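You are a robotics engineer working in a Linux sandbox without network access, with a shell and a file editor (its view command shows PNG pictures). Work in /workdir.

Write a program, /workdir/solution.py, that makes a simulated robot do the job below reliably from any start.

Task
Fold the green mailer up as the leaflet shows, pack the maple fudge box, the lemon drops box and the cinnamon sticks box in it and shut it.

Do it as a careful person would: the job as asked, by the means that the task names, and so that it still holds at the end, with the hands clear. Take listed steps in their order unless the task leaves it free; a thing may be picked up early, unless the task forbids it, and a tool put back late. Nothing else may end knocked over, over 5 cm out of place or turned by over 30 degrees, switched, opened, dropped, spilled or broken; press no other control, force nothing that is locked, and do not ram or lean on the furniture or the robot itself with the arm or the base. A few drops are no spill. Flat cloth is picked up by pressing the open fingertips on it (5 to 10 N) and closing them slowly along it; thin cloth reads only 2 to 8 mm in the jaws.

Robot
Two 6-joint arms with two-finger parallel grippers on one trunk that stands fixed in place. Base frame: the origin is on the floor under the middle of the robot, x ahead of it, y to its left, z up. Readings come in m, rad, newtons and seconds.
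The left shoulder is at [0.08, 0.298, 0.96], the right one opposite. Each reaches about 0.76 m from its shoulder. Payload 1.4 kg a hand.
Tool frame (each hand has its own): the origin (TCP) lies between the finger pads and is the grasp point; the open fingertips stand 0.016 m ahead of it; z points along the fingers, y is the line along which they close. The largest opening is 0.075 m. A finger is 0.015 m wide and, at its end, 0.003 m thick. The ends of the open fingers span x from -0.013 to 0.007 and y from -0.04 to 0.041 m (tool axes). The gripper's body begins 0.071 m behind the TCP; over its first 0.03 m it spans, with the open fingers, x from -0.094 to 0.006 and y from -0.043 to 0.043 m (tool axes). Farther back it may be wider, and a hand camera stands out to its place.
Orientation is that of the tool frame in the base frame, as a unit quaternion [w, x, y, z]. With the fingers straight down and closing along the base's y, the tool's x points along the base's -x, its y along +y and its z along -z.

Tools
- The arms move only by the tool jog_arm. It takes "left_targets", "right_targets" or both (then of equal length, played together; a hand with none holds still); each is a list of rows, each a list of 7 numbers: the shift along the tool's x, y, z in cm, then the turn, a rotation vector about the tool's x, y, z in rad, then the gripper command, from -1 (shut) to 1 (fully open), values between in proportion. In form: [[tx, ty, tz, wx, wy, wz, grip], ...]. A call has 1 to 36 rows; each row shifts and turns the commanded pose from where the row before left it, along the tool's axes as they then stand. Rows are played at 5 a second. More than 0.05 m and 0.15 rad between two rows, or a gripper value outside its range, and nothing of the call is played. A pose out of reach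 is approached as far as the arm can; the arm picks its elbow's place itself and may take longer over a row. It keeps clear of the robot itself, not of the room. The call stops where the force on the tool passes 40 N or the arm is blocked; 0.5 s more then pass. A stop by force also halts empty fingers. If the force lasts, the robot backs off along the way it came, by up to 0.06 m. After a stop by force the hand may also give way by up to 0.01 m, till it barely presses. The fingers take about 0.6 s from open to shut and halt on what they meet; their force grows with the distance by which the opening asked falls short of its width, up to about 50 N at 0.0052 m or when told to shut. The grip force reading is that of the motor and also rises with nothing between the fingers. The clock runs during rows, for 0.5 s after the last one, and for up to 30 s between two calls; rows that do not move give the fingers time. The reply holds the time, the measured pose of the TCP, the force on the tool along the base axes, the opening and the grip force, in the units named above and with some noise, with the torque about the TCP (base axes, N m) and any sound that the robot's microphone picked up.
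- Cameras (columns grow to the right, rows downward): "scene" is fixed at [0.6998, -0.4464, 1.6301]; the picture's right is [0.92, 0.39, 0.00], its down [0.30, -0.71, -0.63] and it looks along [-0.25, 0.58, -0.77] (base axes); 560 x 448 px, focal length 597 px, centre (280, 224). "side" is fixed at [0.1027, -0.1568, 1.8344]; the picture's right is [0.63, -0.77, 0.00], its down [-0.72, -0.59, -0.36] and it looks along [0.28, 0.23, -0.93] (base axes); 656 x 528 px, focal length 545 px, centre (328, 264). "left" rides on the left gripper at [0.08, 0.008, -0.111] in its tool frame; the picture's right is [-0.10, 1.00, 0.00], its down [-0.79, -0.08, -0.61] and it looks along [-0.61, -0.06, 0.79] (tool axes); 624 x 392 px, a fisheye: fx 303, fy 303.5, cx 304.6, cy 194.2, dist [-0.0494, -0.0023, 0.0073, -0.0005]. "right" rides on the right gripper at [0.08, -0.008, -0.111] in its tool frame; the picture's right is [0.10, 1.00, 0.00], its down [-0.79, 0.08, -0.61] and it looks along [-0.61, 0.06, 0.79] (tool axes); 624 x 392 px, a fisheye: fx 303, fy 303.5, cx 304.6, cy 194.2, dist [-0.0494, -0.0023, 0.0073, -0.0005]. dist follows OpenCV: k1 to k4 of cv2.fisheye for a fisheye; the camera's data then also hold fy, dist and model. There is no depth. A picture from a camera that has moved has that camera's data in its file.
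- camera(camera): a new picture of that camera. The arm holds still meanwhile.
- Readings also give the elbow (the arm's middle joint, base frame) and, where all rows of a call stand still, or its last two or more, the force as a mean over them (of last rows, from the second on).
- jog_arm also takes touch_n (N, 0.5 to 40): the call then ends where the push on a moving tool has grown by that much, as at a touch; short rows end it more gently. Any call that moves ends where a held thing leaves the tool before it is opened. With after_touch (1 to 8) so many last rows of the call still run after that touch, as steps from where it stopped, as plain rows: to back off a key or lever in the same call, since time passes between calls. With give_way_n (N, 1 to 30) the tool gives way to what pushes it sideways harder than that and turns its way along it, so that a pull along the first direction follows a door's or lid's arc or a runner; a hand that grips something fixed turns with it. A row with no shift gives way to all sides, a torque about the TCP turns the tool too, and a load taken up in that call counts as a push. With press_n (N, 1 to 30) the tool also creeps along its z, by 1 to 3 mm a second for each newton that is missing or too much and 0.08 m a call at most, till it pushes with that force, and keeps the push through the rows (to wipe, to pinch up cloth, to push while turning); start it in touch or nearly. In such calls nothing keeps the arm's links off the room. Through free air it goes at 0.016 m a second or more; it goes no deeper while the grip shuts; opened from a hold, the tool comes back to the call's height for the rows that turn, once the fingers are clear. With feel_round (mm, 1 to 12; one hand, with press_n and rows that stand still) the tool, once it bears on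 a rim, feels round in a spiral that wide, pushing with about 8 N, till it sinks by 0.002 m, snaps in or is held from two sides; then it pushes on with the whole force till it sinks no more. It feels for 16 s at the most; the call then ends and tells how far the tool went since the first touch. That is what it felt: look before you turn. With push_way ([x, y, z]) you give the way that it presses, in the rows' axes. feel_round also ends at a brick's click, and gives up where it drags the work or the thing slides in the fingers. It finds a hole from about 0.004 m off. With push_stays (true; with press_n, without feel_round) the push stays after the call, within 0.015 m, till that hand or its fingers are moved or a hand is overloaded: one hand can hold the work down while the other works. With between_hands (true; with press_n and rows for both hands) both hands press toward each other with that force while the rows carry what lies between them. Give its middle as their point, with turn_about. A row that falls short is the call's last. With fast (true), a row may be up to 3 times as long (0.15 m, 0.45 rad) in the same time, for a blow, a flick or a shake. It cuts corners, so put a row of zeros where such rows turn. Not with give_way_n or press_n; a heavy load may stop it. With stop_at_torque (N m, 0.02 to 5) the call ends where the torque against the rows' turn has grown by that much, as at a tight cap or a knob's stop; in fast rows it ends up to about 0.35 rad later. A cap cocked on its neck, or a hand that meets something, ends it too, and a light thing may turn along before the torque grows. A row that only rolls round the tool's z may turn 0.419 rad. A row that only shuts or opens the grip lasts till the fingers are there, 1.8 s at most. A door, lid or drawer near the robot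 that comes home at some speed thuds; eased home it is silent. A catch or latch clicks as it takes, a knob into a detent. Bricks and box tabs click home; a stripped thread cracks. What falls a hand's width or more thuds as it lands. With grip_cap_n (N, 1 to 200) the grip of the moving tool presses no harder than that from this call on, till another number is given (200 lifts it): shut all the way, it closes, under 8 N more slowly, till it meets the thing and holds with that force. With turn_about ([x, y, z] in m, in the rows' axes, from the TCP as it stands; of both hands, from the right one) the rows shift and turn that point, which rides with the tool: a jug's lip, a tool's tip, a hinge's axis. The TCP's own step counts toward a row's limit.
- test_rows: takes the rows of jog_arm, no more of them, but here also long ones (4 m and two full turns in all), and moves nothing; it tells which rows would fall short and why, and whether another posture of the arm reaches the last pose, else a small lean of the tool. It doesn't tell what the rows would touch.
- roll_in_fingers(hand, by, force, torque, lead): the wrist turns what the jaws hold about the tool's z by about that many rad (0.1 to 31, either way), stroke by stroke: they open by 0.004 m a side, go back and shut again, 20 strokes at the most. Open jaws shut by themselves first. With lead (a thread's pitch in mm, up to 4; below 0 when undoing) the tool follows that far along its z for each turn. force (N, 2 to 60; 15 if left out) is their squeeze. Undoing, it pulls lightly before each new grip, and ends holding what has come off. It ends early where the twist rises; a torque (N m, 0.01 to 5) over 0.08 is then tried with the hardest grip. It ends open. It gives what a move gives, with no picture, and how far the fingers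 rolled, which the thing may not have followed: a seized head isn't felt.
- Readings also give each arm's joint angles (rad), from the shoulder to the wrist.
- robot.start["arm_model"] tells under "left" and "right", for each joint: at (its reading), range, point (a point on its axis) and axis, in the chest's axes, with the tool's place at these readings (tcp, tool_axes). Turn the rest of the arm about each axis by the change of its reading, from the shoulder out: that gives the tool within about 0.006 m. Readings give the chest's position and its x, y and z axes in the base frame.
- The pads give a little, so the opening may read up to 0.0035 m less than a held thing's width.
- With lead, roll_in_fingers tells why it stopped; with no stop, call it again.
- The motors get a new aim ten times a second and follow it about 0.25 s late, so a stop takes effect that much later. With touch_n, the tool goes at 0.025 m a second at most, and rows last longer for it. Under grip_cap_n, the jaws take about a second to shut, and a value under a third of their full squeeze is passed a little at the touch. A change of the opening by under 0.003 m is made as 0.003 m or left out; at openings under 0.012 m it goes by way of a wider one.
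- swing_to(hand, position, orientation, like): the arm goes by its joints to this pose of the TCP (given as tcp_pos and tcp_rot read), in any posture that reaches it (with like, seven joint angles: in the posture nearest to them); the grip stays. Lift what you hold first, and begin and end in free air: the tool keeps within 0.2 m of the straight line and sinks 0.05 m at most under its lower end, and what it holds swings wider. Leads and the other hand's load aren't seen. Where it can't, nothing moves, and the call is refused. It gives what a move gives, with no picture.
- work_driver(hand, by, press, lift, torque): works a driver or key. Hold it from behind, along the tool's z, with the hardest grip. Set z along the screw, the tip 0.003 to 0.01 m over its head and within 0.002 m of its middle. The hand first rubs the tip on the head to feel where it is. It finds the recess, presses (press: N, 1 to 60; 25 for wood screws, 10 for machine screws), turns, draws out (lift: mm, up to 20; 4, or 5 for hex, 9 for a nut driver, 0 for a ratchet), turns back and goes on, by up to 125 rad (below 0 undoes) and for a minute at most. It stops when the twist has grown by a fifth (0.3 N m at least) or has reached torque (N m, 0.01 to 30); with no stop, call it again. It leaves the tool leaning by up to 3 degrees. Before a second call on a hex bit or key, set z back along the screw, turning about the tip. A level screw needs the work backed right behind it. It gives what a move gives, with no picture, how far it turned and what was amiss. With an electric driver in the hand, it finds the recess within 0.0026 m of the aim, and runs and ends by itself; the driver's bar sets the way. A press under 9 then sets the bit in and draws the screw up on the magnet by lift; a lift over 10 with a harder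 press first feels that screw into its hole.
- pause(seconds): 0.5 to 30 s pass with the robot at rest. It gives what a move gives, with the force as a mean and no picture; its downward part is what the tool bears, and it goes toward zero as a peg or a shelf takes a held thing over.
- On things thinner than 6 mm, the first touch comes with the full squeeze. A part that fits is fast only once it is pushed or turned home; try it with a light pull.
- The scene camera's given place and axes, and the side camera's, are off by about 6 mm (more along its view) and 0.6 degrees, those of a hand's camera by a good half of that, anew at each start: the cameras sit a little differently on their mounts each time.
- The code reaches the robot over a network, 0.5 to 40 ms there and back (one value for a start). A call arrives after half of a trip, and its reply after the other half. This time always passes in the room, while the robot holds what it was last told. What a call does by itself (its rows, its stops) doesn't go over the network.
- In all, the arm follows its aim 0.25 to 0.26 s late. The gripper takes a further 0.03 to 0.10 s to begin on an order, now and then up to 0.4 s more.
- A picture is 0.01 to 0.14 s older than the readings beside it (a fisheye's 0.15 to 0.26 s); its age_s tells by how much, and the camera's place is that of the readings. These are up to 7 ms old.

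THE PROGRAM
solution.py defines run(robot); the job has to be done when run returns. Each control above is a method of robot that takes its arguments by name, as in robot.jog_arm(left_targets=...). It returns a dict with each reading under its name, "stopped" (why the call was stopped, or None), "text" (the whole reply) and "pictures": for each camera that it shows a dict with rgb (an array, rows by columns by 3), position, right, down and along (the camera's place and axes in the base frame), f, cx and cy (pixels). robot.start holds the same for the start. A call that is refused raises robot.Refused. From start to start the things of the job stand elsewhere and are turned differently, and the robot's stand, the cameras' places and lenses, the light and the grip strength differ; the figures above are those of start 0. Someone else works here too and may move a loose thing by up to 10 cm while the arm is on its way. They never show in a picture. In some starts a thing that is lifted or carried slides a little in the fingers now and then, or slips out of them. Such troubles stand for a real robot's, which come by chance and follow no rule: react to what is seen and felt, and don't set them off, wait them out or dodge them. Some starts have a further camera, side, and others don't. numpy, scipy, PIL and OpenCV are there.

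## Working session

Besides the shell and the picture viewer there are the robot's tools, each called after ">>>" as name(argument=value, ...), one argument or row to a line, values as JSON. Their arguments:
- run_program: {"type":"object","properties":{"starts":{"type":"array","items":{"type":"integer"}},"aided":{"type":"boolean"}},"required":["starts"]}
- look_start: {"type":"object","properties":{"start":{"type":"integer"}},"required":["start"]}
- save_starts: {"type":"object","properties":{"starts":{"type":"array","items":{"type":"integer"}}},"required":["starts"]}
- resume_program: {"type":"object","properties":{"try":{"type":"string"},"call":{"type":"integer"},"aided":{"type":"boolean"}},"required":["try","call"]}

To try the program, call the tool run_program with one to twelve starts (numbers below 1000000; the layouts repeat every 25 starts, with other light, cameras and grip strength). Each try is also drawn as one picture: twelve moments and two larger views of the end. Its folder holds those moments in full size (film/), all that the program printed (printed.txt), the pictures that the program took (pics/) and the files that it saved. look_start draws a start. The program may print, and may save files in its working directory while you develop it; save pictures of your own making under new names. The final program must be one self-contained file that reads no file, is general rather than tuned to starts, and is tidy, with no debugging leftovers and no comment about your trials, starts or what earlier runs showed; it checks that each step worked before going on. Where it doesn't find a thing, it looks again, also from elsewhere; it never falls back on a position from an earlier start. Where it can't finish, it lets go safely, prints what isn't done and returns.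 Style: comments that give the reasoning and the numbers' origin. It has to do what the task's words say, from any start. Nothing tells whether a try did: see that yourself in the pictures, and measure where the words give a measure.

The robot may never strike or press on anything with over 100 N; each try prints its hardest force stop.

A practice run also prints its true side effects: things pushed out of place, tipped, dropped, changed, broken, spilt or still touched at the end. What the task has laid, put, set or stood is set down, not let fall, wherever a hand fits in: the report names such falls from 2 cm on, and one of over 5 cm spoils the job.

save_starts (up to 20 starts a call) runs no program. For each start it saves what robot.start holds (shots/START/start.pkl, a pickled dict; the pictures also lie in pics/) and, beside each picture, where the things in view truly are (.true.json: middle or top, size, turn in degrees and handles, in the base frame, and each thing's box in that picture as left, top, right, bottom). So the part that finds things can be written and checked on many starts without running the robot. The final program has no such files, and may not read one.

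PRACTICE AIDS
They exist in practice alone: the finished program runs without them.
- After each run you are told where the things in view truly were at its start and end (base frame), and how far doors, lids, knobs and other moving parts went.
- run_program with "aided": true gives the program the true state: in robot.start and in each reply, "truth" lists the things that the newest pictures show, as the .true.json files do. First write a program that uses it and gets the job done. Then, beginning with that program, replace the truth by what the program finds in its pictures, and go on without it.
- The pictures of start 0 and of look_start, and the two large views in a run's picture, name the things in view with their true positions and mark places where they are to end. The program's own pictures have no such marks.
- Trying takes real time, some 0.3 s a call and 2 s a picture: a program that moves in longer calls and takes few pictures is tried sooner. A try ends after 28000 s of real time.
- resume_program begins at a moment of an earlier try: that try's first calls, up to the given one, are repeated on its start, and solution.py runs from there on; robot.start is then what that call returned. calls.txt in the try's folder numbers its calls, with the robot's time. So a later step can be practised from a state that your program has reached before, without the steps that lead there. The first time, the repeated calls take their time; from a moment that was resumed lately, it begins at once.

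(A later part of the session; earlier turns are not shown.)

```bash
cd /workdir && cat src/b_move.py src/c_shape.py
```

```text
# ------------------------------------------------------------------ motion
# Each joint stops short of its aim by a dead band (friction over stiffness), so the
# aim is led by that much in the way the joint moves. A wanted push F is asked for as
# the joint deflection J'F / stiffness, which presses without dragging the tip along.
DEAD_BAND = np.array([7.5, 4, 9.6, 11.5, 12, 11.4]) / 1000    # measured by moving to and fro; it grows
DEAD_BAND_RISE = np.array([0, 53, 20, 66, 200, 0]) / 1000    # by this for each metre of the hand's lever on a joint
PLAY = np.array([2, 0, 0, 6, 6, 9]) / 1000    # a link trails its motor by this much more
SAG = np.array([0, 0.002, 0.005, 0, 0, 0])
STIFFNESS = np.array([80, 80, 80, 10, 10, 10.])
TRIM = np.array([3, 4, 3, 1.8, 1.5, 1.0]) / STIFFNESS    # torques for about 8 N at the fingertips
FULL_OPEN = 0.075
NO_FORCE = np.zeros(6)    # force, and torque about the TCP


def between(a, b, step, angle, least=1):
    """Poses after a, up to b, along the straight line."""
    w = turn_of(a[1].T @ b[1])
    n = int(max(least, np.ceil(np.linalg.norm(b[0] - a[0]) / step), np.ceil(np.linalg.norm(w) / angle)))
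    return [(a[0] + (b[0] - a[0]) * k / n, a[1] @ turn(w * k / n)) for k in range(1, n + 1)]


def most_press(hand, q):
    """The hardest downward push at a posture: an arm that is 0.1 m short of its aim counts as blocked."""
    J = jacobian(hand, q)[:3]
    return 0.075 / np.linalg.norm(J @ (J[2] / STIFFNESS))


def camera_pose(picture):
    axes = np.array([picture[k] for k in ('right', 'down', 'along')]).T
    return np.array(picture['position']), Rotation.from_matrix(axes).as_matrix()


class Arm:
    """What one arm was last told, and what it was meant to do by that."""

    def __init__(self, hand, reading):
        self.hand, self.opening = hand, FULL_OPEN
        self.lost = False    # a row fell short, so the robot's commanded pose may not be the one sent
        self.carried = None    # points of the box in its jaws, in tool axes
        self.error = np.zeros(6)    # true joint angles less those read
        self.read(reading)
        self.restart()
        if hand in reading.get('pictures', ()):
            (p, R), (eye, axes) = self.pose_read, camera_pose(reading['pictures'][hand])
            self.seat = R.T @ (eye - p), R.T @ axes    # of the hand's camera

    def read(self, reading):
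        w, x, y, z = reading[self.hand + '_tcp_rot']
        self.pose_read = (np.array(reading[self.hand + '_tcp_pos']), Rotation.from_quat([x, y, z, w]).as_matrix())
        self.q_read = inverse(self.hand, *self.pose_read)
        self.width = reading[self.hand + '_grip_width']
        self.load = np.array(reading[self.hand + '_contact_force'])

    def restart(self):
        """At the start and after a stop, the robot counts rows from where the tool stands."""
        self.sent, self.aim = self.pose_read, self.q_read
        self.lead, self.trim, self.force = np.zeros(6), np.zeros(6), NO_FORCE
        self.wanted = self.pose()

    def slack(self):
        return PLAY * self.lead

    def joints(self):
        return self.q_read + self.error - self.slack()

    def pose(self):
        return forward(self.hand, self.joints())[:2]

    def correct(self, gain=0.8, most=1.0):
        """Adds what the joints fell short by to their aim: called often, this stiffens the arm up to a limit."""
        miss = inverse(self.hand, *self.wanted) - self.joints()
        miss[np.abs(miss) < [0.001, 0.001, 0.0015, 0.003, 0.003, 0.006]] = 0    # under 0.5 mm at the fingertips
        limit = TRIM * [most, most, most, 1, 1, 1]    # a wrist that is asked for more counts as blocked
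        self.trim = np.clip(self.trim + gain * miss, -limit, limit)
        self.lead += 0.5 * np.abs(np.sign(miss)) * (np.sign(miss) - self.lead)    # half the way only, so as not to overshoot

    def rows(self, p, R, opening, force):
        """The jog rows that bring the tool to a true pose, pushing with a force."""
        q = inverse(self.hand, p, R) - self.error
        aim = q + jacobian(self.hand, q).T @ force / STIFFNESS
        _, axes, at, about = forward(self.hand, q)
        band = DEAD_BAND + DEAD_BAND_RISE * np.abs(np.cross(about, at[4] + 0.04 * axes[:, 2] - at)[:, 2])
        self.lead = np.clip(self.lead + 3 * (aim - self.aim) / band, -1, 1)
        self.aim, self.wanted, self.opening, self.force = aim, (p, R), opening, force
        goal = forward(self.hand, np.clip(aim + self.trim + band * self.lead + self.slack() - SAG, Q_LOW, Q_HIGH))[:2]
        rows = []
        for p1, R1 in between(self.sent, goal, 0.049, 0.149):
            p0, R0 = self.sent
            rows.append([*(100 * R0.T @ (p1 - p0)).tolist(), *turn_of(R0.T @ R1).tolist(),
                         float(np.clip(2 * opening / FULL_OPEN - 1, -1, 1))])
            self.sent = p1, R1
        return rows

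    def line(self, p=None, R=None, opening=None, force=NO_FORCE, step=0.03, least=1, start=None, evenly=False):
        """Waypoints along a straight line, with the force changing evenly."""
        p0, R0, open0, f0 = start or (*self.wanted, self.opening, self.force)
        poses = between((p0, R0), (p0 if p is None else p, R0 if R is None else R), step, 0.1, least)
        opening = open0 if opening is None else opening
        shares = np.arange(1, len(poses) + 1) / len(poses)
        return [(*pose, open0 + (opening - open0) * (k if evenly else 1), f0 + (force - f0) * k) for k, pose in zip(shares, poses)]


class Body:
    def __init__(self, robot):
        self.robot, self.reply, self.clicks = robot, robot.start, 0
        self.arms = {hand: Arm(hand, robot.start) for hand in HANDS}

    def call(self, control, **arguments):
        self.reply = getattr(self.robot, control)(**arguments)
        self.clicks += str(self.reply.get('heard')).count('click')
        for arm in self.arms.values():
            arm.read(self.reply)
        return self.reply

    def wait(self, seconds):
        self.call('pause', seconds=seconds)

    def play(self, paths, **options):
        """Plays waypoints of one or both hands; the shorter list waits at its end."""
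        n = max(map(len, paths.values()))
        rows = {hand: [] for hand in paths}
        for k in range(n):
            new = {hand: self.arms[hand].rows(*path[min(k, len(path) - 1)]) for hand, path in paths.items()}
            for hand, r in new.items():
                rows[hand] += r + [[0.0] * 6 + r[-1][6:]] * (max(map(len, new.values())) - len(r))
        for k in range(0, max(map(len, rows.values())), 36):
            self.call('jog_arm', **{hand + '_targets': r[k:k + 36] for hand, r in rows.items()}, **options)
            for hand in paths:
                self.arms[hand].lost |= any(key.startswith(hand + ' hand out of reach') for key in self.reply)
                for key in self.reply:
                    if key.startswith(hand + ' hand out of reach'): print(key[:10], key[58:], self.reply[key])
            for hand in paths:
                a = self.arms[hand]; e = np.linalg.norm(a.sent[0] - a.pose_read[0]); dq = inverse(hand, *a.sent) - a.q_read
                if k + 36 >= len(rows[hand]) and (e > 0.075 or self.reply['stopped']): print('  lag', hand, round(e * 1000), dq.round(2))
            if self.reply['stopped']:
                print('Stopped:', self.reply['stopped'][:70])
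                self.resume([hand for hand in HANDS if hand not in paths])
                return False
            if any(self.arms[hand].lost for hand in paths):
                for hand in paths:
                    if self.arms[hand].lost:
                        self.recover(hand)
                return False
        return True

    def resume(self, resting):
        """A stop takes the push off both arms; a resting hand that held the mailer down presses again."""
        pushes = {hand: (*arm.wanted, arm.opening, arm.force) for hand, arm in self.arms.items() if hand in resting and arm.force.any()}
        for arm in self.arms.values():
            arm.restart()
        for hand, push in pushes.items():
            any(self.move(hand, *push, least=3) for _ in range(3))

    def recover(self, hand):
        """Makes the commanded pose a known one again, by swinging to where the tool is."""
        arm = self.arms[hand]
        try:
            self.call('swing_to', hand=hand, position=self.reply[hand + '_tcp_pos'], orientation=self.reply[hand + '_tcp_rot'],
                      like=self.reply[hand + '_joint angles'])
        except self.robot.Refused as e:
            print('refused', e)
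            return
        arm.restart()
        arm.lost = False

    def move(self, hand, p=None, R=None, opening=None, force=NO_FORCE, step=0.03, least=1, **options):
        return self.play({hand: self.arms[hand].line(p, R, opening, np.asarray(force, float), step, least)}, **options)

    def picture(self, camera):
        return self.robot.camera(camera=camera)['pictures'][camera]


# ------------------------------------------------------- the robot's shape
# Measured on pictures that one hand took of the other (mm, tool axes). A finger is a
# fin: at each depth behind its tip it has a thickness and reaches that far to -x.
TIP = 0.016
FIN = np.array([[0, 2.5, -5], [5, 4, -9], [10, 5, -13], [20, 8, -23], [30, 11, -33], [40, 14, -43],
                [50, 17.5, -54], [60, 21, -70], [70, 25, -94], [85, 25, -94]])
FINGER = np.array([[x, y, 16 - depth] for depth, thick, back in FIN
                   for x in np.linspace(6, back, 2 + int(depth // 18)) for y in (0, thick)]) / 1000
FINGER_EDGES = np.array([[x, y, 16 - depth] for depth in np.arange(0, 70, 2.5)
                         for x in (6, np.interp(depth, FIN[:, 0], FIN[:, 2]))
                         for y in (0, np.interp(depth, FIN[:, 0], FIN[:, 1]))]) / 1000
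RAIL = np.array([[-96, -58, -71], [9, 58, -55]]) / 1000    # the plate and racks that the fingers run on
RAIL_POINTS = np.array([[x, y, z] for x in np.linspace(*RAIL[:, 0], 4) for y in np.linspace(*RAIL[:, 1], 5) for z in RAIL[:, 2]])
HAND_BALLS = np.array([[x, y, -84, 16] for x in (-8, -44, -80) for y in (-30, 0, 30)]
                      + [[-44, 0, z, 32] for z in (-115, -145, -175, -200)] + [[-78, 0, -118, 22]]
                      + [[15, 0, -100, 9], [35, 0, -103, 9], [55, 0, -105, 9], [84, 0, -114, 21]]) / 1000


def finger_points(p, R, opening):
    both = np.vstack([(FINGER + opening / 2 * Y) * [1, side, 1] for side in (1, -1)])
    return p[..., None, :] + both @ np.swapaxes(R, -1, -2)


def hand_corners(p, R, opening):
    """Enough points of the fingers and their rail to keep them off large things."""
    half = np.array([[6, 2.5, 16], [-5, 2.5, 16], [6, 11, -14], [-33, 11, -14], [-62, 19, -39]]) / 1000 + opening / 2 * Y
    half = np.vstack([half, np.array([[x, 58, z] for x in (9, -43, -96) for z in (-55, -71)]) / 1000])
    return p[..., None, :] + np.vstack([half, half * [1, -1, 1]]) @ np.swapaxes(R, -1, -2)


def arm_balls(hand, q):
    """Balls that cover the hand's body, the wrist motors and the two long links."""
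    p, R, at, axes = forward(hand, q)
    shoulder, elbow, wrist, roll = (at[..., i, :] for i in range(1, 5))
    across, hinge = axes[..., 3, :], axes[..., 4, :]
    balls = [(roll + 0.045 * hinge, 0.034), (roll + 0.072 * hinge, 0.036), (wrist + 0.05 * hinge, 0.036),
             (wrist + 0.012 * across, 0.038), (wrist - 0.012 * across, 0.038)]
    balls += [(elbow + k * (wrist - elbow), r) for k, r in ((0, 0.05), (0.2, 0.055), (0.4, 0.045), (0.6, 0.04), (0.8, 0.038))]
    balls += [(shoulder + k * (elbow - shoulder), 0.042) for k in (0.4, 0.7)]
    centres = np.concatenate([p[..., None, :] + HAND_BALLS[:, :3] @ np.swapaxes(R, -1, -2),
                              np.stack([c for c, _ in balls], -2)], -2)
    return centres, np.r_[HAND_BALLS[:, 3], [r for _, r in balls]]


def box_gap(points, low, high, origin=0 * Z, axes=np.eye(3)):
    """Signed distance from points to a box."""
    d = np.abs(axes.T @ points.reshape(-1, 3).T - (origin @ axes + np.add(low, high) / 2)[:, None]) - np.subtract(high, low)[:, None] / 2
    inside = np.minimum(d.max(0), 0)
    np.maximum(d, 0, out=d)
    return (np.sqrt(np.einsum('ij,ij->j', d, d)) + inside).reshape(points.shape[:-1])
```

```bash
cd /workdir && cat src/d_mailer.py src/e_plan.py
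```

```text
# -------------------------------------------------------------- the mailer
# The blank's cut, measured on hand-camera pictures (mm; x to its right, y to its lid).
# Each panel: its parent, a point of its crease, the way it points, and its outline.
TABLE, CARD, WALL = 0.75, 0.003, 0.0097
SIDES = {'L': -1, 'R': 1}


def cut_blank():
    def both(half):
        return half + [(-x, y) for x, y in half[::-1]]
    ear = [(90, 59), (140, 59), (143, 62), (143, 109.5), (118, 123.7), (90, 125)]
    wing = [(82, 128.5), (99.3, 134.1), (113.5, 142.8), (129.3, 157.7), (144.4, 177), (144.4, 209.6), (82, 231.8)]
    cut = {'floor': (None, (0, 0), (0, 1), both([(93.3, -56.6), (93.3, 56.6)])),
           'front': ('floor', (0, -56.6), (0, -1), both([(90, -127.5), (90, -56.6)])),
           'back': ('floor', (0, 56.6), (0, 1), both([(90, 56.6), (90, 127.4)])),
           'lid': ('back', (0, 127.4), (0, 1), both([(82, 127.4), (82, 237)])),
           'tuck': ('lid', (0, 237), (0, 1), both([(77.7, 237), (77.7, 279), (74.5, 291), (65.7, 299.9), (53.7, 303.1)]))}
    for side, s in SIDES.items():
        for name, parent, at, outline in (
                ('front ear', 'front', 90, [(x, -y) for x, y in ear]), ('back ear', 'back', 90, ear),
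                ('wing', 'lid', 82, wing),
                ('outer', 'floor', 93.3, [(93.3, -58.2), (164.3, -58.2), (164.3, 58.2), (93.3, 58.2)]),
                ('top', 'outer ' + side, 164.3, [(164.3, -54), (171, -54), (171, 54), (164.3, 54)]),
                ('inner', 'top ' + side, 171, [(171, -54), (240.7, -51), (240.7, 51), (171, 54)])):
            cut[f'{name} {side}'] = (parent, (s * at, 0), (s, 0), [(s * x, y) for x, y in outline])
    return cut


class Panel:
    def __init__(self, parent, crease, way, outline):
        self.parent, self.crease, self.way = parent, np.r_[crease, 0] / 1000, np.r_[way, 0.0]
        self.axis = np.cross(self.way, Z)
        self.corners = np.c_[outline, np.zeros(len(outline))] / 1000
        self.edges = np.roll(self.corners, -1, 0) - self.corners
        self.middle = self.corners.mean(0)
        normals = unit(np.cross(self.edges, Z))
        self.normals = normals * np.sign(dot(normals, self.corners - self.middle))[:, None]
        self.limits = dot(self.normals, self.corners)
        self.rim = np.vstack([a + e * np.arange(0, 1, 1 / np.ceil(np.linalg.norm(e) / 0.008))[:, None]
                              for a, e in zip(self.corners, self.edges)])

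    def outside(self, flat):
        return (self.normals @ flat.reshape(-1, 3).T - self.limits[:, None]).max(0).reshape(flat.shape[:-1])


PANELS = {name: Panel(*v) for name, v in cut_blank().items()}
CREASES = list(PANELS)[1:]
INDEX = {name: 6 + k for k, name in enumerate(CREASES)}
SUBTREE = {name: [name] for name in PANELS}    # each panel with all that hangs on it
for _name in CREASES[::-1]:
    SUBTREE[PANELS[_name].parent] += SUBTREE[_name]
TRAY = np.array([0.096, 0.06, 0.075])    # half length, half width and height with the walls up


class Mailer:
    """Its state: the floor's shift and turn (x, y, z, tilt, tilt, yaw) and each crease's angle."""

    def __init__(self, state):
        self.state = np.array(state, float)
        self.yaw, self.place = self.state[5], self.state[[0, 1, 5]]
        self.axes = turn(self.yaw * Z)
        self.origin = np.r_[self.state[:2], TABLE]
        self.frames = {'floor': (turn([*self.state[3:5], 0]) @ self.axes, self.origin + (self.state[2] + CARD / 2) * Z)}
        for name in CREASES:
            panel = PANELS[name]
            R, t = self.frames[panel.parent]
            folded = R @ turn(panel.axis * self.state[INDEX[name]])
            self.frames[name] = folded, t + (R - folded) @ panel.crease

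    def angle(self, name):
        return self.state[INDEX[name]] / DEG

    def bent(self, angles):
        state = self.state.copy()
        for name, angle in angles.items():
            state[INDEX[name]] = angle * DEG
        return Mailer(state)

    def placed(self, place=(0, 0, 0)):
        """The same shape, level on the table at another x, y and yaw; at zero, in its own frame."""
        return Mailer([*place[:2], 0, 0, 0, place[2], *self.state[6:]])

    def at(self, x, y, z):
        """A point given in mm from the floor's middle, z from the table."""
        return self.origin + self.axes @ [x, y, z] / 1000

    def on(self, name, x, y, z=0):
        """A point of a panel, given in mm as on the flat blank, z from the card's middle."""
        R, t = self.frames[name]
        return t + R @ [x, y, z] / 1000

    def way(self, name):
        return self.frames[name][0] @ PANELS[name].way

    def face(self, name):
        """The normal of the panel's inner face, which is up on the flat blank."""
        return self.frames[name][0][:, 2]

    def hinge(self, name):
        return self.frames[name][0] @ PANELS[name].axis

    def gap(self, points, names):
        columns = points.reshape(-1, 3).T
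        gap = np.full(columns.shape[1], 1.0)
        for name in names:
            (R, t), panel = self.frames[name], PANELS[name]
            ways = np.vstack([panel.normals, Z]) @ R.T
            d = ways @ columns - (ways @ t + np.r_[panel.limits, 0])[:, None]
            a, b = d[:-1].max(0), np.abs(d[-1]) - CARD / 2
            gap = np.minimum(gap, np.sqrt(np.maximum(a, 0) ** 2 + np.maximum(b, 0) ** 2) + np.minimum(np.maximum(a, b), 0))
        return gap.reshape(points.shape[:-1])

    def rims(self, names=PANELS):
        return np.vstack([PANELS[name].rim @ self.frames[name][0].T + self.frames[name][1] for name in names])


# ---------------------------------------------------------------- planning
# The trunk's plate, the two arm mounts and the mast; test_rows refuses poses within
# about 0.02 m of them.
TRUNK = [((-0.1, -0.42, 0.81), (0.148, 0.42, 0.85)), ((0.01, 0.255, 0.85), (0.105, 0.345, 1.0)),
         ((0.01, -0.345, 0.85), (0.105, -0.255, 1.0)), ((-0.1, -0.05, 0.85), (0.04, 0.05, 1.8))]
ROOMY = 0.012    # more spare room than this is no better


def finger_gap(local, opening):
    """Distance from points in tool axes to the nearer finger, below zero inside it."""
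    depth = TIP - local[..., 2]
    out = np.abs(local[..., 1]) - opening / 2
    thick, back = (np.interp(depth, FIN[:, 0] / 1000, FIN[:, k] / 1000) for k in (1, 2))
    return np.max([-depth, depth - 0.085, local[..., 0] - 0.006, 0.72 * (back - local[..., 0]), -out, 0.95 * (out - thick)], 0)


def hand_room(p, R, opening, mailer, touch=()):
    """Spare room (m) between tool poses and the mailer or the table; what is meant to be touched counts as roomy."""
    centres, tips = p[:, None] + HAND_BALLS[:, :3] @ np.swapaxes(R, -1, -2), finger_points(p, R, opening)
    spare = [(centres[..., 2] - HAND_BALLS[:, 3]).min(-1) - TABLE - 0.004,
             tips[..., 2].min(-1) - TABLE + 0.014 * ('table' in touch)]
    rail = p[:, None] + RAIL_POINTS @ np.swapaxes(R, -1, -2)
    spare.append(rail[..., 2].min(-1) - TABLE - 0.002)
    if mailer is not None:
        spare += [(mailer.gap(centres, PANELS) - HAND_BALLS[:, 3]).min(-1) - 0.002, mailer.gap(rail, PANELS).min(-1)]
        rims = mailer.rims()
        rims = rims[np.all((rims > rail.min((0, 1)) - 0.02) & (rims < rail.max((0, 1)) + 0.02), 1)]
        spare.append(box_gap((rims - p[:, None]) @ R, *RAIL).min(-1, initial=1))
        for names, grace in (([n for n in PANELS if n not in touch], 0), ([n for n in PANELS if n in touch], 0.014)):
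            if names:
                rims = mailer.rims(names)
                rims = rims[np.all((rims > tips.min((0, 1)) - 0.02) & (rims < tips.max((0, 1)) + 0.02), 1)]
                spare.append(mailer.gap(tips, names).min(-1) + grace)
                spare.append(finger_gap((rims - p[:, None]) @ R, opening).min(-1, initial=1) + grace)
    return np.min(spare, 0)


class Room:
    """Everything but the mailer that an arm has to keep clear of."""

    def __init__(self):
        self.blocks = {}    # things on the table: origin, axes, low corner, high corner
        self.edge = None    # a point on the table's front edge, and the way onto the table
        self.cleared = None    # where the flat blank lay at first: nothing else stands there

    def with_mailer(self, mailer):
        """The room with the folded-up tray and each panel of its lid as further blocks."""
        room = copy.copy(self)
        room.blocks = {**self.blocks, 'tray': (mailer.origin, mailer.axes, -TRAY * [1, 1, 0], TRAY)}
        for name in SUBTREE['lid']:
            (R, t), corners = mailer.frames[name], PANELS[name].corners
            room.blocks[name] = t, R, corners.min(0) - 0.004, corners.max(0) + 0.004
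        return room

    def without(self, name):
        room = copy.copy(self)
        room.blocks = {key: block for key, block in self.blocks.items() if key != name}
        return room

    def free_spots(self, box):
        """Places on the table where a box can be put aside, the nearest to it first."""
        grid = np.array(list(itertools.product(np.arange(-0.21, 0.22, 0.03), np.arange(-0.12, 0.28, 0.03), [0])))
        spots = np.array([[x, y, yaw * DEG] for x, y, _ in to_room(self.cleared, grid) for yaw in range(-90, 90, 30)])
        points = to_room(spots[:, None], box.points + TABLE * Z)
        spots = spots[(self.gap(points).min(1) > 0.03) & (self.inland(points).min(1) > 0.02)]
        return spots[np.argsort(np.linalg.norm(spots[:, :2] - box.place[:2], axis=1), kind='stable')]

    def gap(self, points, guard=0.0):
        gaps = [box_gap(points, low, high) - guard for low, high in TRUNK]
        gaps += [box_gap(points, low, high, origin, axes) for origin, axes, low, high in self.blocks.values()]
        return np.min(gaps, 0)

    def inland(self, points):
        """How far points lie from the table's front edge."""
        return (points - self.edge[0]) @ self.edge[1]

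    def fits(self, mailer, places):
        """Spare room (m) of the mailer at each place: off everything else, its floor on the table."""
        own = mailer.placed()
        rims, floor = (to_room(places[:, None], own.rims(names)[::3]) for names in (PANELS, ['floor']))
        return np.minimum(self.gap(rims).min(-1) - 0.008, self.inland(floor).min(-1))

    def clearance(self, hand, q, opening, rest=None, mailer=None, place=np.zeros(3), guard=0.018):
        """Spare room (m) of each joint vector. The mailer counts for the links only: hand_room has the hand."""
        p, R, _, _ = forward(hand, q)
        centres, radii = arm_balls(hand, q)
        tips = hand_corners(p, R, opening)
        points, size = np.concatenate([centres, tips], -2), np.r_[radii + 0.004, np.zeros(tips.shape[-2])]
        gap = self.gap(points, guard) - size
        gap[..., len(radii) - 2:len(radii)] = 1    # the upper arm stands on its mount
        spare = [0.12 * (joint_room(q) - 0.03), (centres[..., 2] - radii).min(-1) - TABLE - 0.004, gap.min(-1)]
        if rest is not None:
            apart = cdist(points.reshape(-1, 3), rest[0]) - rest[1]
            spare.append((apart.min(-1).reshape(gap.shape) - size).min(-1) - 0.018)
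        if mailer is not None:
            links = slice(len(HAND_BALLS), None)
            local = (centres[:, links] - (place * [1, 1, 0])[..., None, :]) @ axes_of(place)
            spare.append((mailer.gap(local, PANELS) - radii[links]).min(-1) - 0.006)
        return np.min(spare, 0)


def arm_bulk(hand, q, opening):
    """An arm as an obstacle for the other one."""
    centres, radii = arm_balls(hand, q)
    p, R, _, _ = forward(hand, q)
    fins = np.array([[x, s * (opening * 500 + y), z] for s in (1, -1)
                     for x, y, z in ((-2, 2, 8), (-6, 4, -10), (-8, 6, -30), (-30, 6, -30), (-8, 10, -55), (-45, 10, -55), (-80, 10, -60))])
    return np.vstack([centres, p + fins @ R.T / 1000]), np.r_[radii, [0.008, 0.012, 0.015, 0.015, 0.018, 0.018, 0.018] * 2]


def spread(along, most, rolls=24, step=10):
    """Tool orientations whose fingers point within so many degrees of a direction."""
    first = tool_axes(along, np.cross(along, [0.6, 0.48, 0.64]))
    out = []
    for lean in np.arange(0, most + 1, step) * DEG:
        for way in np.linspace(0, 2 * np.pi, max(1, round(2 * np.pi * np.sin(lean) / (step * DEG))), endpoint=False):
            out.append(first @ turn(lean * np.array([np.cos(way), np.sin(way), 0])))
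    spins = np.array([turn(2 * np.pi * k / rolls * Z) for k in range(rolls)])
    return (np.array(out)[:, None] @ spins).reshape(-1, 3, 3)


def family(close, leans, tilts, along=-Z):
    """Orientations that close along a direction, either way round: leant about it, then tilted toward it."""
    side = unit(np.cross(close, along))
    return np.array([turn(side * tilt * DEG) @ turn(close * lean * DEG) @ tool_axes(along, way * close)
                     for way in (1, -1) for lean in leans for tilt in tilts])


def axes_of(place):
    c, s = np.cos(place[..., 2, None]), np.sin(place[..., 2, None])
    return np.stack([c * X + s * Y, c * Y - s * X, Z + 0 * c], -1)


def to_room(place, p, R=None):
    """From the frame of something that stands at x, y and yaw to the base frame."""
    place = np.asarray(place, float)
    axes = axes_of(place)
    p = (axes @ p[..., None])[..., 0] + place * [1, 1, 0]
    return p if R is None else (p, axes @ R)


class Step:
    """One waypoint of a stroke: where a point of the tool is to be, for an orientation yet to be chosen.

    A tool point's y counts in half openings, so that it rides on a finger. With against, the
    fingers stand back from the point as far as their shape needs to just touch that panel.
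    """

    def __init__(self, point, opening, mailer, touch=(), against=None, swing=np.eye(3),
                 force=0 * Z, torque=0 * Z, shut=False, back=0.0, aside=0 * Z):
        self.point, self.opening, self.mailer, self.touch, self.against = point, opening, mailer, touch, against
        self.swing, self.force, self.torque, self.shut, self.back, self.aside = swing, force, torque, shut, back, aside

    def but(self, **changes):
        return Step(**{**vars(self), **changes})

    def pose(self, R, tip):
        R = self.swing @ R
        p = self.point - (R @ (tip * [1, self.opening / 2, 1])[..., None])[..., 0]
        if self.against is None:
            return p - self.back * R[..., 2] + self.aside, R
        panel, axes, origin = self.against
        away = unit(np.maximum(-axes[:, 2], [-1, -1, 0]) + 1e-6 * axes @ panel.way)
        walls, limits = np.vstack([panel.normals, -Z]), np.r_[panel.limits, CARD / 2]
        rate, shift = walls @ (away @ axes) + 1e-9, 0
        for side in (1, -1) if self.opening < 0.005 else (tip[..., 1, None, None],):
            points = p[..., None, :] + (FINGER_EDGES + self.opening / 2 * Y) * (X + side * Y + Z) @ np.swapaxes(R, -1, -2)
            ends = (limits - (points - origin) @ axes @ walls.T) / rate
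            leave, enter = ends[..., rate > 0].min(-1), ends[..., rate < 0].max(-1, initial=-1)
            shift = np.maximum(shift, np.where(enter < leave, leave, 0).max(-1))
        return p + shift[..., None] * away - self.back * R[..., 2] + self.aside, R


class Job:
    """A stroke in the mailer's own frame, with those hand orientations that fit the mailer's shape."""

    def __init__(self, steps, options, tips, cost=0, tip_first=()):
        tips, cost = np.broadcast_to(tips, (len(options), 3)), cost + np.zeros(len(options))
        for step in tip_first:    # here the fingertip itself should push, not the finger's side
            p, R = step.pose(options, tips)
            cost = cost + 0.5 * np.linalg.norm(p + (R @ (tips * [1, step.opening / 2, 1])[..., None])[..., 0] - step.point, axis=1)
        alive, spare = np.flatnonzero(cost < 0.012), np.full(len(options), ROOMY)
        for step in steps[::-1]:
            if len(alive):
                spare[alive] = np.minimum(spare[alive], hand_room(*step.pose(options[alive], tips[alive]), step.opening, step.mailer, step.touch))
                alive = alive[spare[alive] > 0]
        self.kept, self.offered = alive, len(options)
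        self.steps, self.options, self.tips, self.cost, self.spare = steps, options[alive], tips[alive], cost[alive], spare[alive]
        self.poses = [step.pose(self.options, self.tips) for step in steps]

    def swept(self):
        """Points 0.02 m apart on the way of the card's moving edges."""
        rims = np.array([step.mailer.rims() for step in self.steps])
        rims = rims[:, np.linalg.norm(rims - rims[0], axis=2).max(0) > 0.01]
        points = np.linspace(rims[:-1], rims[1:], 4).reshape(-1, 3)
        return points[np.unique(np.round(points / 0.02), axis=0, return_index=True)[1]]

    def rank(self, room, hand, places, rest=None):
        """For each place of the mailer and each orientation: the spare room less the cost, or -1 where it does not fit."""
        shape = places.shape[:-1] + self.spare.shape
        at, k = (index.ravel() for index in np.indices((places.size // 3, len(self.spare))))
        places, spare, score = places.reshape(-1, 3)[at], self.spare[k], np.full(len(k), -1.0)
        alive = np.arange(len(k))
        for thorough, (step, (p, R)) in itertools.product((False, True), list(zip(self.steps, self.poses))):
            if len(alive):
                q = inverse(hand, *to_room(places[alive], p[k[alive]], R[k[alive]]))
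                left = 0.12 * (joint_room(q) - 0.03)
                if thorough:    # a push is asked for as a pose beyond the true one, and the trunk's guard goes by that
                    left = room.clearance(hand, q, step.opening, rest, step.mailer, places[alive], 0.033 if step.force.any() else 0.02)
                if step.force.any():    # fingers press only where the table is
                    for side in (-0.5, 0.5):
                        tip = step.point + side * step.opening * R[k[alive], :, 1] * (self.tips[k[alive], 1:2] == 0)
                        left = np.minimum(left, room.inland(to_room(places[alive], tip)) - 0.008)
                spare[alive] = np.minimum(spare[alive], left)
                alive = alive[spare[alive] > 0]
        score[alive] = spare[alive] - self.cost[k[alive]]
        return score.reshape(shape)


def offered_ranks(job, room, hand, places):
    """A job's ranks in the order of the orientations that it was offered."""
    score = np.full(places.shape[:-1] + (job.offered,), -1.0)
    score[..., job.kept] = job.rank(room, hand, places)
    return score


class Stroke:
    """A job, with the hand and the orientation chosen for it."""

    def __init__(self, job, hand, k, score, place):
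        self.job, self.hand, self.score, self.place = job, hand, score, place
        self.steps, self.R, self.tip = job.steps, job.options[k], job.tips[k]
        self.shift = np.zeros(3)    # corrects for where the arm was found to be

    def pose(self, step):
        return to_room(self.place, *step.pose(self.R, self.tip))

    def joints(self, step):
        return inverse(self.hand, *self.pose(step))

    def bulk(self):
        """What the other arm has to keep clear of meanwhile."""
        card = to_room(self.place, self.job.swept())
        parts = [arm_bulk(self.hand, self.joints(step), step.opening) for step in self.steps] + [(card, np.full(len(card), -0.012))]
        return np.vstack([centres for centres, _ in parts]), np.concatenate([radii for _, radii in parts])


def best_strokes(room, jobs, hand, place, rest=None, count=1):
    found = []
    for job in jobs:
        score = job.rank(room, hand, place, rest)
        found += [Stroke(job, hand, k, score[k], place) for k in np.argsort(-score)[:count] if score[k] > -1]
    return sorted(found, key=lambda stroke: -stroke.score)[:count]


def best_pair(room, jobs, holds, place, hands=HANDS, tries=4):
    """The best stroke for a working hand and, if holds are given, for the hand that holds the mailer meanwhile."""
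    best = (-1, None, None)
    for hand in hands:
        for work in best_strokes(room, jobs, hand, place, None, tries if holds else 1):
            if work.score <= best[0]:
                break
            for hold in best_strokes(room, holds, other(hand), place, work.bulk()) if holds else [None]:
                score = min(work.score, hold.score if hold else 1)
                if score > best[0]:
                    best = score, work, hold
    return best


PARK = {'left': np.array([0.9, -0.25, 1.65, 1.3, 0, 0]), 'right': np.array([-0.9, -0.25, 1.65, 1.3, 0, 0])}


def route(room, hand, start, goal, opening, mailer, rest, load=None):
    """A way between two postures through free air, as joint vectors; by other postures where the straight one is blocked."""
    def leg(a, b, step=0.05):
        n = max(1, int(np.ceil(np.abs((b - a) * [1.2, 1.2, 1, 0.8, 0.8, 0.6]).max() / step)))
        return a + (b - a) * np.arange(1, n + 1)[:, None] / n

    def spare(q):
        p, R, _, _ = forward(hand, q)
        gaps = [room.clearance(hand, q, opening, rest, mailer), hand_room(p, R, opening, mailer)]
        if load is not None:
            points = p[:, None] + load @ np.swapaxes(R, -1, -2)
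            gaps += [gap.min(-1) - 0.005 for gap in (room.gap(points), mailer.gap(points, PANELS), points[..., 2] - TABLE)]
        return np.min(gaps, 0)
    ends = spare(np.array([start, goal]))

    def clear(a, b):
        q = leg(a, b, 0.03)
        # near its two ends a way may be as tight as they are
        need = np.minimum(0.018, np.min([e - 0.003 + 0.04 * np.abs(q - x).max(1) for e, x in zip(ends, (start, goal))], 0))
        return np.all(spare(q[::5]) > need[::5]) and np.all(spare(q) > need)
    if clear(start, goal):
        return leg(start, goal, 0.075)
    rng = np.random.default_rng(0)
    trees = [{(): start}, {(): goal}]
    for k in range(1500):
        grow, meet = trees[k % 2], trees[1 - k % 2]
        base = start + (goal - start) * rng.uniform(-0.1, 1.1)
        lift = np.array([0, -1, -0.1, 0.5, 0, 0]) * rng.uniform(0, 0.9)
        q = np.clip(base + lift + rng.normal(0, min(0.5, 0.12 + k / 500), 6), Q_LOW + 0.2, Q_HIGH - 0.2)
        key = min(grow, key=lambda n: np.abs(grow[n] - q).sum())
        q = grow[key] + (q - grow[key]) * min(1, rng.uniform(0.3, 1.5) / np.abs(q - grow[key]).max())
        if not clear(grow[key], q):
            continue
        key += (k,)
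        grow[key] = q
        near = min(meet, key=lambda n: np.abs(meet[n] - q).sum())
        if clear(q, meet[near]):
            way = [grow[key[:i]] for i in range(len(key) + 1)] + [meet[near[:i]] for i in range(len(near), -1, -1)]
            way, short = way[::-1] if k % 2 else way, [start]
            while len(way) > 1:
                way = way[next(i for i in range(len(way) - 1, 0, -1) if i == 1 or clear(way[0], way[i])):]
                short.append(way[0])
            return np.vstack([leg(a, b, 0.075) for a, b in zip(short, short[1:])])
    raise Failed(f'no free way for the {hand} arm')
```

```bash
cd /workdir && cat src/f_see.py
```

```text
# ------------------------------------------------------------------ seeing
# One Kalman filter holds the mailer's state, each arm's joint errors (a lasting part,
# and a passing part that changes with the posture) and each camera's seat on its mount.
CAMERAS = ('left', 'right', 'scene', 'side')
MAILER = slice(0, 6 + len(CREASES))
LASTING = {hand: slice(MAILER.stop + 12 * k, MAILER.stop + 12 * k + 6) for k, hand in enumerate(HANDS)}
PASSING = {hand: slice(s.stop, s.stop + 6) for hand, s in LASTING.items()}
MOUNT = {name: slice(MAILER.stop + 24 + 6 * k, MAILER.stop + 30 + 6 * k) for k, name in enumerate(CAMERAS)}
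PASSING_SIZE = np.array([4, 6, 8, 9, 6, 8]) / 1000
LENS = np.array([0.0805, 0.008, -0.111])
# The fingers' outline as their own camera sees it (mm; y from the pad's face).
FINGER_OUTLINE = np.array([[6, 11.0, -19], [6, 7.9, -10], [5.5, 2.5, 16], [5.5, 0, 16], [-5, 0, 16], [-22.3, 0, -4], [-28, 0, -12]]) / 1000


class View:
    """A picture, and the camera's pose as the filter corrects it."""

    def __init__(self, name, picture, arms, state):
        self.name, self.data = name, picture
        r, g, b = np.moveaxis(gaussian_filter(picture['rgb'].astype(np.float32), (0.7, 0.7, 0)), -1, 0)
        self.light = (r + g + b) / 3
        self.excess = g - (r + b) / 2
        self.green = (g - r) / (self.light + 15)    # card about 0.4, grey 0, wood below 0
        self.tint = (r - g + 1j * (g - b)) / (np.maximum(r, g) + 8)    # the colour without its brightness
        self.read = arms[name].seat if name in HANDS else camera_pose(picture)
        self.arms = {hand: (arm.q_read - arm.slack(), arm.width) for hand, arm in arms.items()}
        self.place(state)
        self.depth = self.robot_depth()

    def like(self, tint, within):
        """From 1 for a colour down to -1 for any that is so far from it."""
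        return np.clip(3 - 4 * np.abs(self.tint - tint) / within, -1, 1).astype(np.float32)

    def place(self, state):
        self.joints = {hand: q + state[LASTING[hand]] + state[PASSING[hand]] for hand, (q, _) in self.arms.items()}
        p, R = self.read
        if self.name in HANDS:
            self.tool = forward(self.name, self.joints[self.name])
            p, R = self.tool[0] + self.tool[1] @ p, self.tool[1] @ R
        mount = state[MOUNT[self.name]]
        self.eye, self.axes = p + R @ mount[:3], R @ turn(mount[3:])

    def project(self, points):
        d = self.data
        x, y, z = np.moveaxis((points - self.eye) @ self.axes, -1, 0)
        if 'dist' not in d:
            z = np.maximum(z, 1e-3)
            return np.stack([d['cx'] + d['f'] * x / z, d['cy'] + d['f'] * y / z], -1)
        r = np.maximum(np.hypot(x, y), 1e-9)
        a = np.minimum(np.arctan2(r, z), 1.5)
        s = a * np.polyval([*d['dist'][::-1], 1], a * a) / r
        return np.stack([d['cx'] + d['f'] * x * s, d['cy'] + d['fy'] * y * s], -1)

    def rays(self, pixels):
        d = self.data
        u = (pixels - [d['cx'], d['cy']]) / [d['f'], d.get('fy', d['f'])]
        r = np.maximum(np.linalg.norm(u, axis=-1, keepdims=True), 1e-9)
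        a = np.arctan(r)
        if 'dist' in d:
            for _ in range(6):
                a = r / np.polyval([*d['dist'][::-1], 1], a * a)
        return np.concatenate([u / r * np.sin(a), np.cos(a)], -1) @ self.axes.T

    def sample(self, image, pixels):
        return map_coordinates(image, [pixels[..., 1], pixels[..., 0]], order=1, mode='nearest')

    def robot_depth(self, pad=0.006):
        """For every fourth row and column, how far the view is free of the robot."""
        rows, columns = self.light.shape
        rays = self.rays(np.mgrid[:columns:4, :rows:4].T.astype(float))
        depth = np.where(rays @ self.axes[:, 2] > 0.5, 9.0, 0)    # a fisheye's picture ends at 60 degrees
        for hand, q in self.joints.items():
            opening = self.arms[hand][1]
            centres, radii = arm_bulk(hand, q, opening)
            if hand == self.name:
                centres, radii = (a[len(HAND_BALLS):] for a in arm_balls(hand, q))
                p, R = self.tool[:2]
                mask = np.zeros((rows, columns), np.uint8)
                plate = np.array([[x, y, z] for x in (0.008, -0.094) for y in (-0.062, 0.062) for z in (-0.056, -0.097)])
                for part in (*np.split(finger_points(p, R, opening), 2), p + plate @ R.T):
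                    cv2.fillConvexPoly(mask, cv2.convexHull(self.project(part).astype(np.int32)), 1)
                mask[mask[:, columns // 2].argmax() if opening > 0.03 else rows * 5 // 6:] = 1
                depth[mask[::4, ::4] > 0] = 0
            along = rays @ (centres - self.eye).T
            met = (along > 0) & (dot(centres - self.eye, centres - self.eye) - along ** 2 < (radii + pad) ** 2)
            depth = np.minimum(depth, np.where(met, along - radii, 9).min(-1))
        for low, high in TRUNK:
            a, b = (np.array(low) - self.eye) / rays, (np.array(high) + pad - self.eye) / rays
            enter, leave = np.minimum(a, b).max(-1), np.maximum(a, b).min(-1)
            depth = np.where((enter < leave) & (leave > 0), np.minimum(depth, enter), depth)
        return cv2.erode(depth, np.ones((3, 3), np.uint8))

    def shows(self, points, pixels=None):
        """Which points are in the picture and not behind the robot."""
        pixels = self.project(points) if pixels is None else pixels
        rows, columns = self.light.shape
        u, v = np.moveaxis(pixels, -1, 0)
        free = self.depth[np.clip(v + 2, 0, rows - 1).astype(int) // 4, np.clip(u + 2, 0, columns - 1).astype(int) // 4]
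        return (u > 4) & (v > 4) & (u < columns - 5) & (v < rows - 5) & (dot(points - self.eye, points - self.eye) < np.maximum(free, 0) ** 2)

    def values(self, image, points):
        """An image's values at points in the room, and zero where they cannot be seen."""
        pixels = self.project(points)
        return self.sample(image, pixels) * self.shows(points, pixels)

    def covered(self, mailer):
        """A mask of the mailer, a little too large."""
        mask = np.zeros(self.light.shape, np.uint8)
        for name in PANELS:
            cv2.fillConvexPoly(mask, cv2.convexHull(self.project(mailer.rims([name])).clip(-999, 1999).astype(np.int32)), 1)
        return cv2.dilate(mask, np.ones((9, 9), np.uint8))

    def hits(self, mailer, pixels):
        """The nearest panel along each pixel's ray (-1 for none), and how far off it is."""
        rays = self.rays(pixels)
        which, far = np.full(rays.shape[:-1], -1), np.full(rays.shape[:-1], 9.0)
        for k, (name, panel) in enumerate(PANELS.items()):
            R, t = mailer.frames[name]
            eye, way = (self.eye - t) @ R, rays @ R
            for z in (-CARD / 2, CARD / 2):
                s = (z - eye[2]) / (way[..., 2] + 1e-12)
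                hit = (s > 0) & (s < far) & (panel.outside(eye + s[..., None] * way) < 1e-4)
                which[hit], far[hit] = k, s[hit]
        return which, far

    def camera_motion(self, points):
        """How points seem to move, for each entry of the filter that moves this camera."""
        moves = np.zeros((len(points), MOUNT['side'].stop, 3))
        moves[:, MOUNT[self.name]] = -np.concatenate([self.axes.T + 0 * points[:, None], np.cross(self.axes.T, (points - self.eye)[:, None])], 1)
        if self.name in HANDS:
            moves[:, LASTING[self.name]] = moves[:, PASSING[self.name]] = -np.cross(self.tool[3], points[:, None] - self.tool[2])
        return moves

    def slope(self, points, normals):
        """Pixels along each normal for a metre along each base axis."""
        return dot((self.project(points[:, None] + 1e-4 * np.eye(3)) - self.project(points)[:, None]) / 1e-4, normals[:, None])

    def normals(self, points, along, outward):
        pixels = self.project(points)
        t = unit(self.project(points + 1e-4 * along) - pixels + 1e-12)
        n = np.c_[t[:, 1], -t[:, 0]]
        return pixels, n * np.sign(dot(self.project(points + 1e-4 * outward) - pixels, n) + 1e-15)[:, None]


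def rim_samples():
    rows = []
    for k, (name, panel) in enumerate(PANELS.items()):
        for j, (a, e, n) in enumerate(zip(panel.corners, panel.edges, panel.normals)):
            count = int(np.linalg.norm(e) / 0.005)
            rows += [[k, 10 * k + j, *(a + e * (i + 0.5) / count), *unit(e), *n] for i in range(count) if count > 1]
    rows = np.array(rows)
    beyond = rows[:, 2:5] + 0.0003 * rows[:, 8:11]    # a crease is where the flat blank goes on
    creased = [any(PANELS[n].outside(point) < 0 and (PANELS[n].parent == name or PANELS[name].parent == n) for n in PANELS)
               for point, name in zip(beyond, np.array(list(PANELS))[rows[:, 0].astype(int)])]
    rows = np.c_[rows, creased]
    notch = (np.abs(rows[:, 2]) < 0.014) & (rows[:, 3] < -0.12)
    tabs = (np.abs(rows[:, 2]) > 0.24) & (np.abs(np.abs(rows[:, 3]) - 0.03) < 0.014)
    return rows[~notch & ~tabs]


RIM = rim_samples()


class Edges:
    """The mailer's edges that a view should show, each with its line of search."""

    def __init__(self, view, mailer):
        panel = RIM[:, 0].astype(int)
        R, t = (np.array([mailer.frames[name][k] for name in PANELS])[panel] for k in (0, 1))
        points, along, outward = (np.einsum('nij,nj->ni', R, RIM[:, k:k + 3]) for k in (2, 5, 8))
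        points += t
        pixels, normals = view.normals(points, along, outward)
        # of the card's two faces, the one that lies farther out in the picture makes the outline
        thick = R[:, :, 2] * CARD / 2
        points += thick * np.sign(np.where(RIM[:, 11], dot(view.project(points + thick) - pixels, normals), dot(view.eye - points, thick)))[:, None]
        pixels = view.project(points)
        far = np.linalg.norm(points - view.eye, axis=1)
        (inside, near), (outside, beyond) = (view.hits(mailer, pixels + d * normals) for d in (-1.5, 2.5))
        free = (outside < 0) & (view.hits(mailer, pixels + 6 * normals)[0] < 0)
        keep = view.shows(points) & (inside >= 0) & (near > far - 0.012) & free
        self.points, self.pixels, self.normals, self.far = points[keep], pixels[keep], normals[keep], far[keep]
        self.panel, self.edge, self.free = panel[keep], RIM[keep, 1].astype(int), free[keep]
        moves = view.camera_motion(self.points)
        moves[:, :3], moves[:, 3:6] = np.eye(3), np.cross(np.eye(3), (self.points - mailer.frames['floor'][1])[:, None])
        names = np.array(list(PANELS))[self.panel]
        for name in CREASES:
            R, t = mailer.frames[name]
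            moved = np.isin(names, SUBTREE[name])
            moves[moved, INDEX[name]] = np.cross(mailer.hinge(name), self.points[moved] - t - R @ PANELS[name].crease)
        self.slopes = np.einsum('nij,nj->ni', moves, view.slope(self.points, self.normals))


def find_steps(view, image, pixels, normals, reach):
    """Along each normal, the likeliest step from card to something else: its offset, and whether there is one."""
    s = np.arange(-reach.max(initial=0) // 1 - 3, reach.max(initial=0) + 3.6, 0.5)
    line = pixels[:, None] + normals[:, None] * s[:, None]
    green, excess = view.sample(image, line), view.sample(view.excess, line)
    rows, columns = view.light.shape
    inside = np.all((line > 1) & (line < [columns - 2, rows - 2]), -1)
    mid, before, after = s[4:-4], green[:, :-8], green[:, 8:]
    drop = np.clip(before, -0.3, 0.35) - np.clip(after, -0.3, 0.35)
    fall = excess[:, 3:-5] - excess[:, 5:-3]
    peak = (fall >= np.roll(fall, 1, 1)) & (fall >= np.roll(fall, -1, 1)) & inside[:, :-8] & inside[:, 8:]
    score = drop * peak * (before > 0.12) * (after < 0.55 * before) * (np.abs(mid) <= reach[:, None]) * (drop > 0.15)
    k = np.clip((score * np.exp(-(mid / reach[:, None]) ** 2)).argmax(1), 1, len(mid) - 2)
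    n = np.arange(len(k))
    a, b, c = fall[n, k - 1], fall[n, k], fall[n, k + 1]
    return mid[k] + np.clip(0.25 * (c - a) / np.maximum(2 * b - a - c, 1e-6), -0.5, 0.5), score[n, k] > 0


class Tracker:
    def __init__(self, arms):
        self.arms = arms
        size = np.zeros(MOUNT['side'].stop)
        size[MAILER] = [0.02, 0.02, 0.0003, 0.001, 0.001, 0.1] + [0.002] * len(CREASES)
        for name in CAMERAS:    # the task's figures for the mounts; for the joints, its 2 to 6 degrees
            size[MOUNT[name]] = np.array([0.006, 0.006, 0.009, 0.0105, 0.0105, 0.0105]) * (0.6 if name in HANDS else 1)
        for hand in HANDS:
            size[LASTING[hand]], size[PASSING[hand]] = [0.02, 0.03, 0.04, 0.04, 0.04, 0.04], PASSING_SIZE
        self.state, self.spread = np.zeros(len(size)), np.diag(size ** 2)
        self.posture = {hand: arms[hand].q_read for hand in HANDS}

    @property
    def mailer(self):
        return Mailer(self.state[MAILER])

    def sigma(self, name):
        return np.sqrt(self.spread[INDEX[name], INDEX[name]]) / DEG

    def reset(self, index, value, size):
        self.state[index] = value
        self.spread[index] = self.spread[:, index] = 0
        self.spread[index, index] = size ** 2

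    def expect(self, angles, size):
        for name, angle in angles.items():
            self.reset(INDEX[name], angle * DEG, size * DEG)

    def loosen(self, shift, angle):
        """The mailer may have slid by so many metres and turned by so many degrees."""
        for k, size in ((0, shift), (1, shift), (5, angle * DEG)):
            self.spread[k, k] += size ** 2

    def follow_arms(self):
        for hand, arm in self.arms.items():
            moved = np.abs(arm.q_read - self.posture[hand])
            keep = np.exp(-np.minimum(moved, 0.02) * 10 - moved.sum() / 2)
            s = PASSING[hand]
            self.state[s] *= keep
            self.spread[s] *= keep[:, None]
            self.spread[:, s] *= keep
            self.spread[s, s] += np.diag((1 - keep ** 2) * PASSING_SIZE ** 2)
            self.posture[hand], arm.error = arm.q_read, self.state[LASTING[hand]] + self.state[s]

    def solve(self, state, slopes, offsets, sigmas, groups, scale):
        """One robust Gauss-Newton step. Samples along one edge share their errors, so they count as three."""
        share = np.minimum(1, 3 / np.bincount(groups)[groups]) / sigmas ** 2
        wanted = offsets + slopes @ (state - self.state)
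        prior, left = np.linalg.inv(self.spread), offsets
        for k in range(6):
            weight = share / (1 + (left / np.maximum(scale / 1.5 ** k, sigmas)) ** 2) ** 2
            spread = np.linalg.inv(prior + slopes.T * weight @ slopes)
            change = spread @ (slopes.T @ (weight * wanted))
            left = wanted - slopes @ change
        return self.state + change, spread, left

    def fit(self, views, state=None, rounds=7):
        """Fits the model's edges to the pictures. Gives state, spread and, by panel, the edge samples expected and found."""
        state, spread = self.state if state is None else state, self.spread
        for k in range(rounds):
            parts = []
            for n, view in enumerate(views):
                view.place(state)
                e = Edges(view, Mailer(state[MAILER]))
                pixel = view.data['f'] / e.far / 1000    # pixels to a millimetre
                doubt = np.sqrt(np.maximum(dot(e.slopes @ (spread + self.spread / 4 ** k), e.slopes), 0))
                reach = np.clip(2.5 * doubt + 2 + pixel, 3, 40)
                offsets, found = find_steps(view, view.green, e.pixels, e.normals, reach)
                parts.append((e.slopes, offsets, np.hypot(0.4, 0.45 * pixel), e.edge + 200 * n, reach, found, e.panel))
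            slopes, offsets, sigmas, groups, reach, found, panel = map(np.concatenate, zip(*parts))
            good = found.copy()
            if found.any():
                state, spread, left = self.solve(state, slopes[found], offsets[found], sigmas[found], groups[found], reach[found])
                good[found] = np.abs(left) < 3 * sigmas[found]
                self.left = np.median(np.abs(left))
        return state, spread, np.bincount(panel, minlength=len(PANELS)), np.bincount(panel[good], minlength=len(PANELS))

    def accept(self, state, spread):
        self.state, self.spread = state, (spread + spread.T) / 2
        self.follow_arms()

    def fit_fingers(self, view):
        """Finds a hand camera's seat from its own open fingertips, seen against the card."""
        state, opening = self.state, view.arms[view.name][1]
        # the dark fingers mirror some green, so here the plain excess of green tells card from finger
        card = 0.35 * view.excess / max(10, np.percentile(view.excess[120:240, 180:440], 75))
        t = np.linspace(0.1, 0.9, 6)[:, None]
        local = np.vstack([a + (b - a) * t for a, b in zip(FINGER_OUTLINE, FINGER_OUTLINE[1:])])
        along = np.repeat(np.diff(FINGER_OUTLINE, axis=0), len(t), 0)
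        local, along, inward = (np.vstack([v * [1, s, 1] for s in (1, -1)]) for v in
                                (local + opening / 2 * Y, along, [0, 0.005, -0.02] - local))
        groups, shift = np.arange(len(local)) // len(t), np.zeros((len(local), 2))
        for k, reach in enumerate((4, 4, 3, 3)):
            view.place(state)
            p, R = view.tool[:2]
            points = p + local @ R.T
            pixels, normals = view.normals(points, along @ R.T, inward @ R.T)
            if k == 0:
                tries = np.stack(np.meshgrid(np.arange(-32, 33), np.arange(-26, 27)), -1).reshape(-1, 1, 2)
                fit = np.clip(view.sample(card, pixels + tries - 2 * normals) - view.sample(card, pixels + tries + 2 * normals), -0.3, 0.3)
                shift = np.vstack([np.broadcast_to(tries[half.sum(1).argmax()], (half.shape[1], 2)) for half in np.split(fit, 2, 1)])
            offsets, found = find_steps(view, card, pixels + shift, normals, np.full(len(local), float(reach)))
            offsets, shift = offsets + dot(shift, normals), 0 * shift
            if min(half.mean() for half in np.split(found, 2)) < 0.5:
                return False
            slopes = np.einsum('nij,nj->ni', view.camera_motion(points), view.slope(points, normals))
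            slopes[:, :MOUNT['left'].start] = 0
            state, spread, left = self.solve(state, slopes[found], offsets[found], np.full(found.sum(), 0.9), groups[found], np.full(found.sum(), 60.0 if k == 0 else 4.0))
        self.finger_left = np.array([np.mean(left[groups[found] == g]) if np.any(groups[found] == g) else np.nan for g in range(12)])
        if np.median(np.abs(left)) > 1:
            return False
        self.accept(state, spread)
        return True
```

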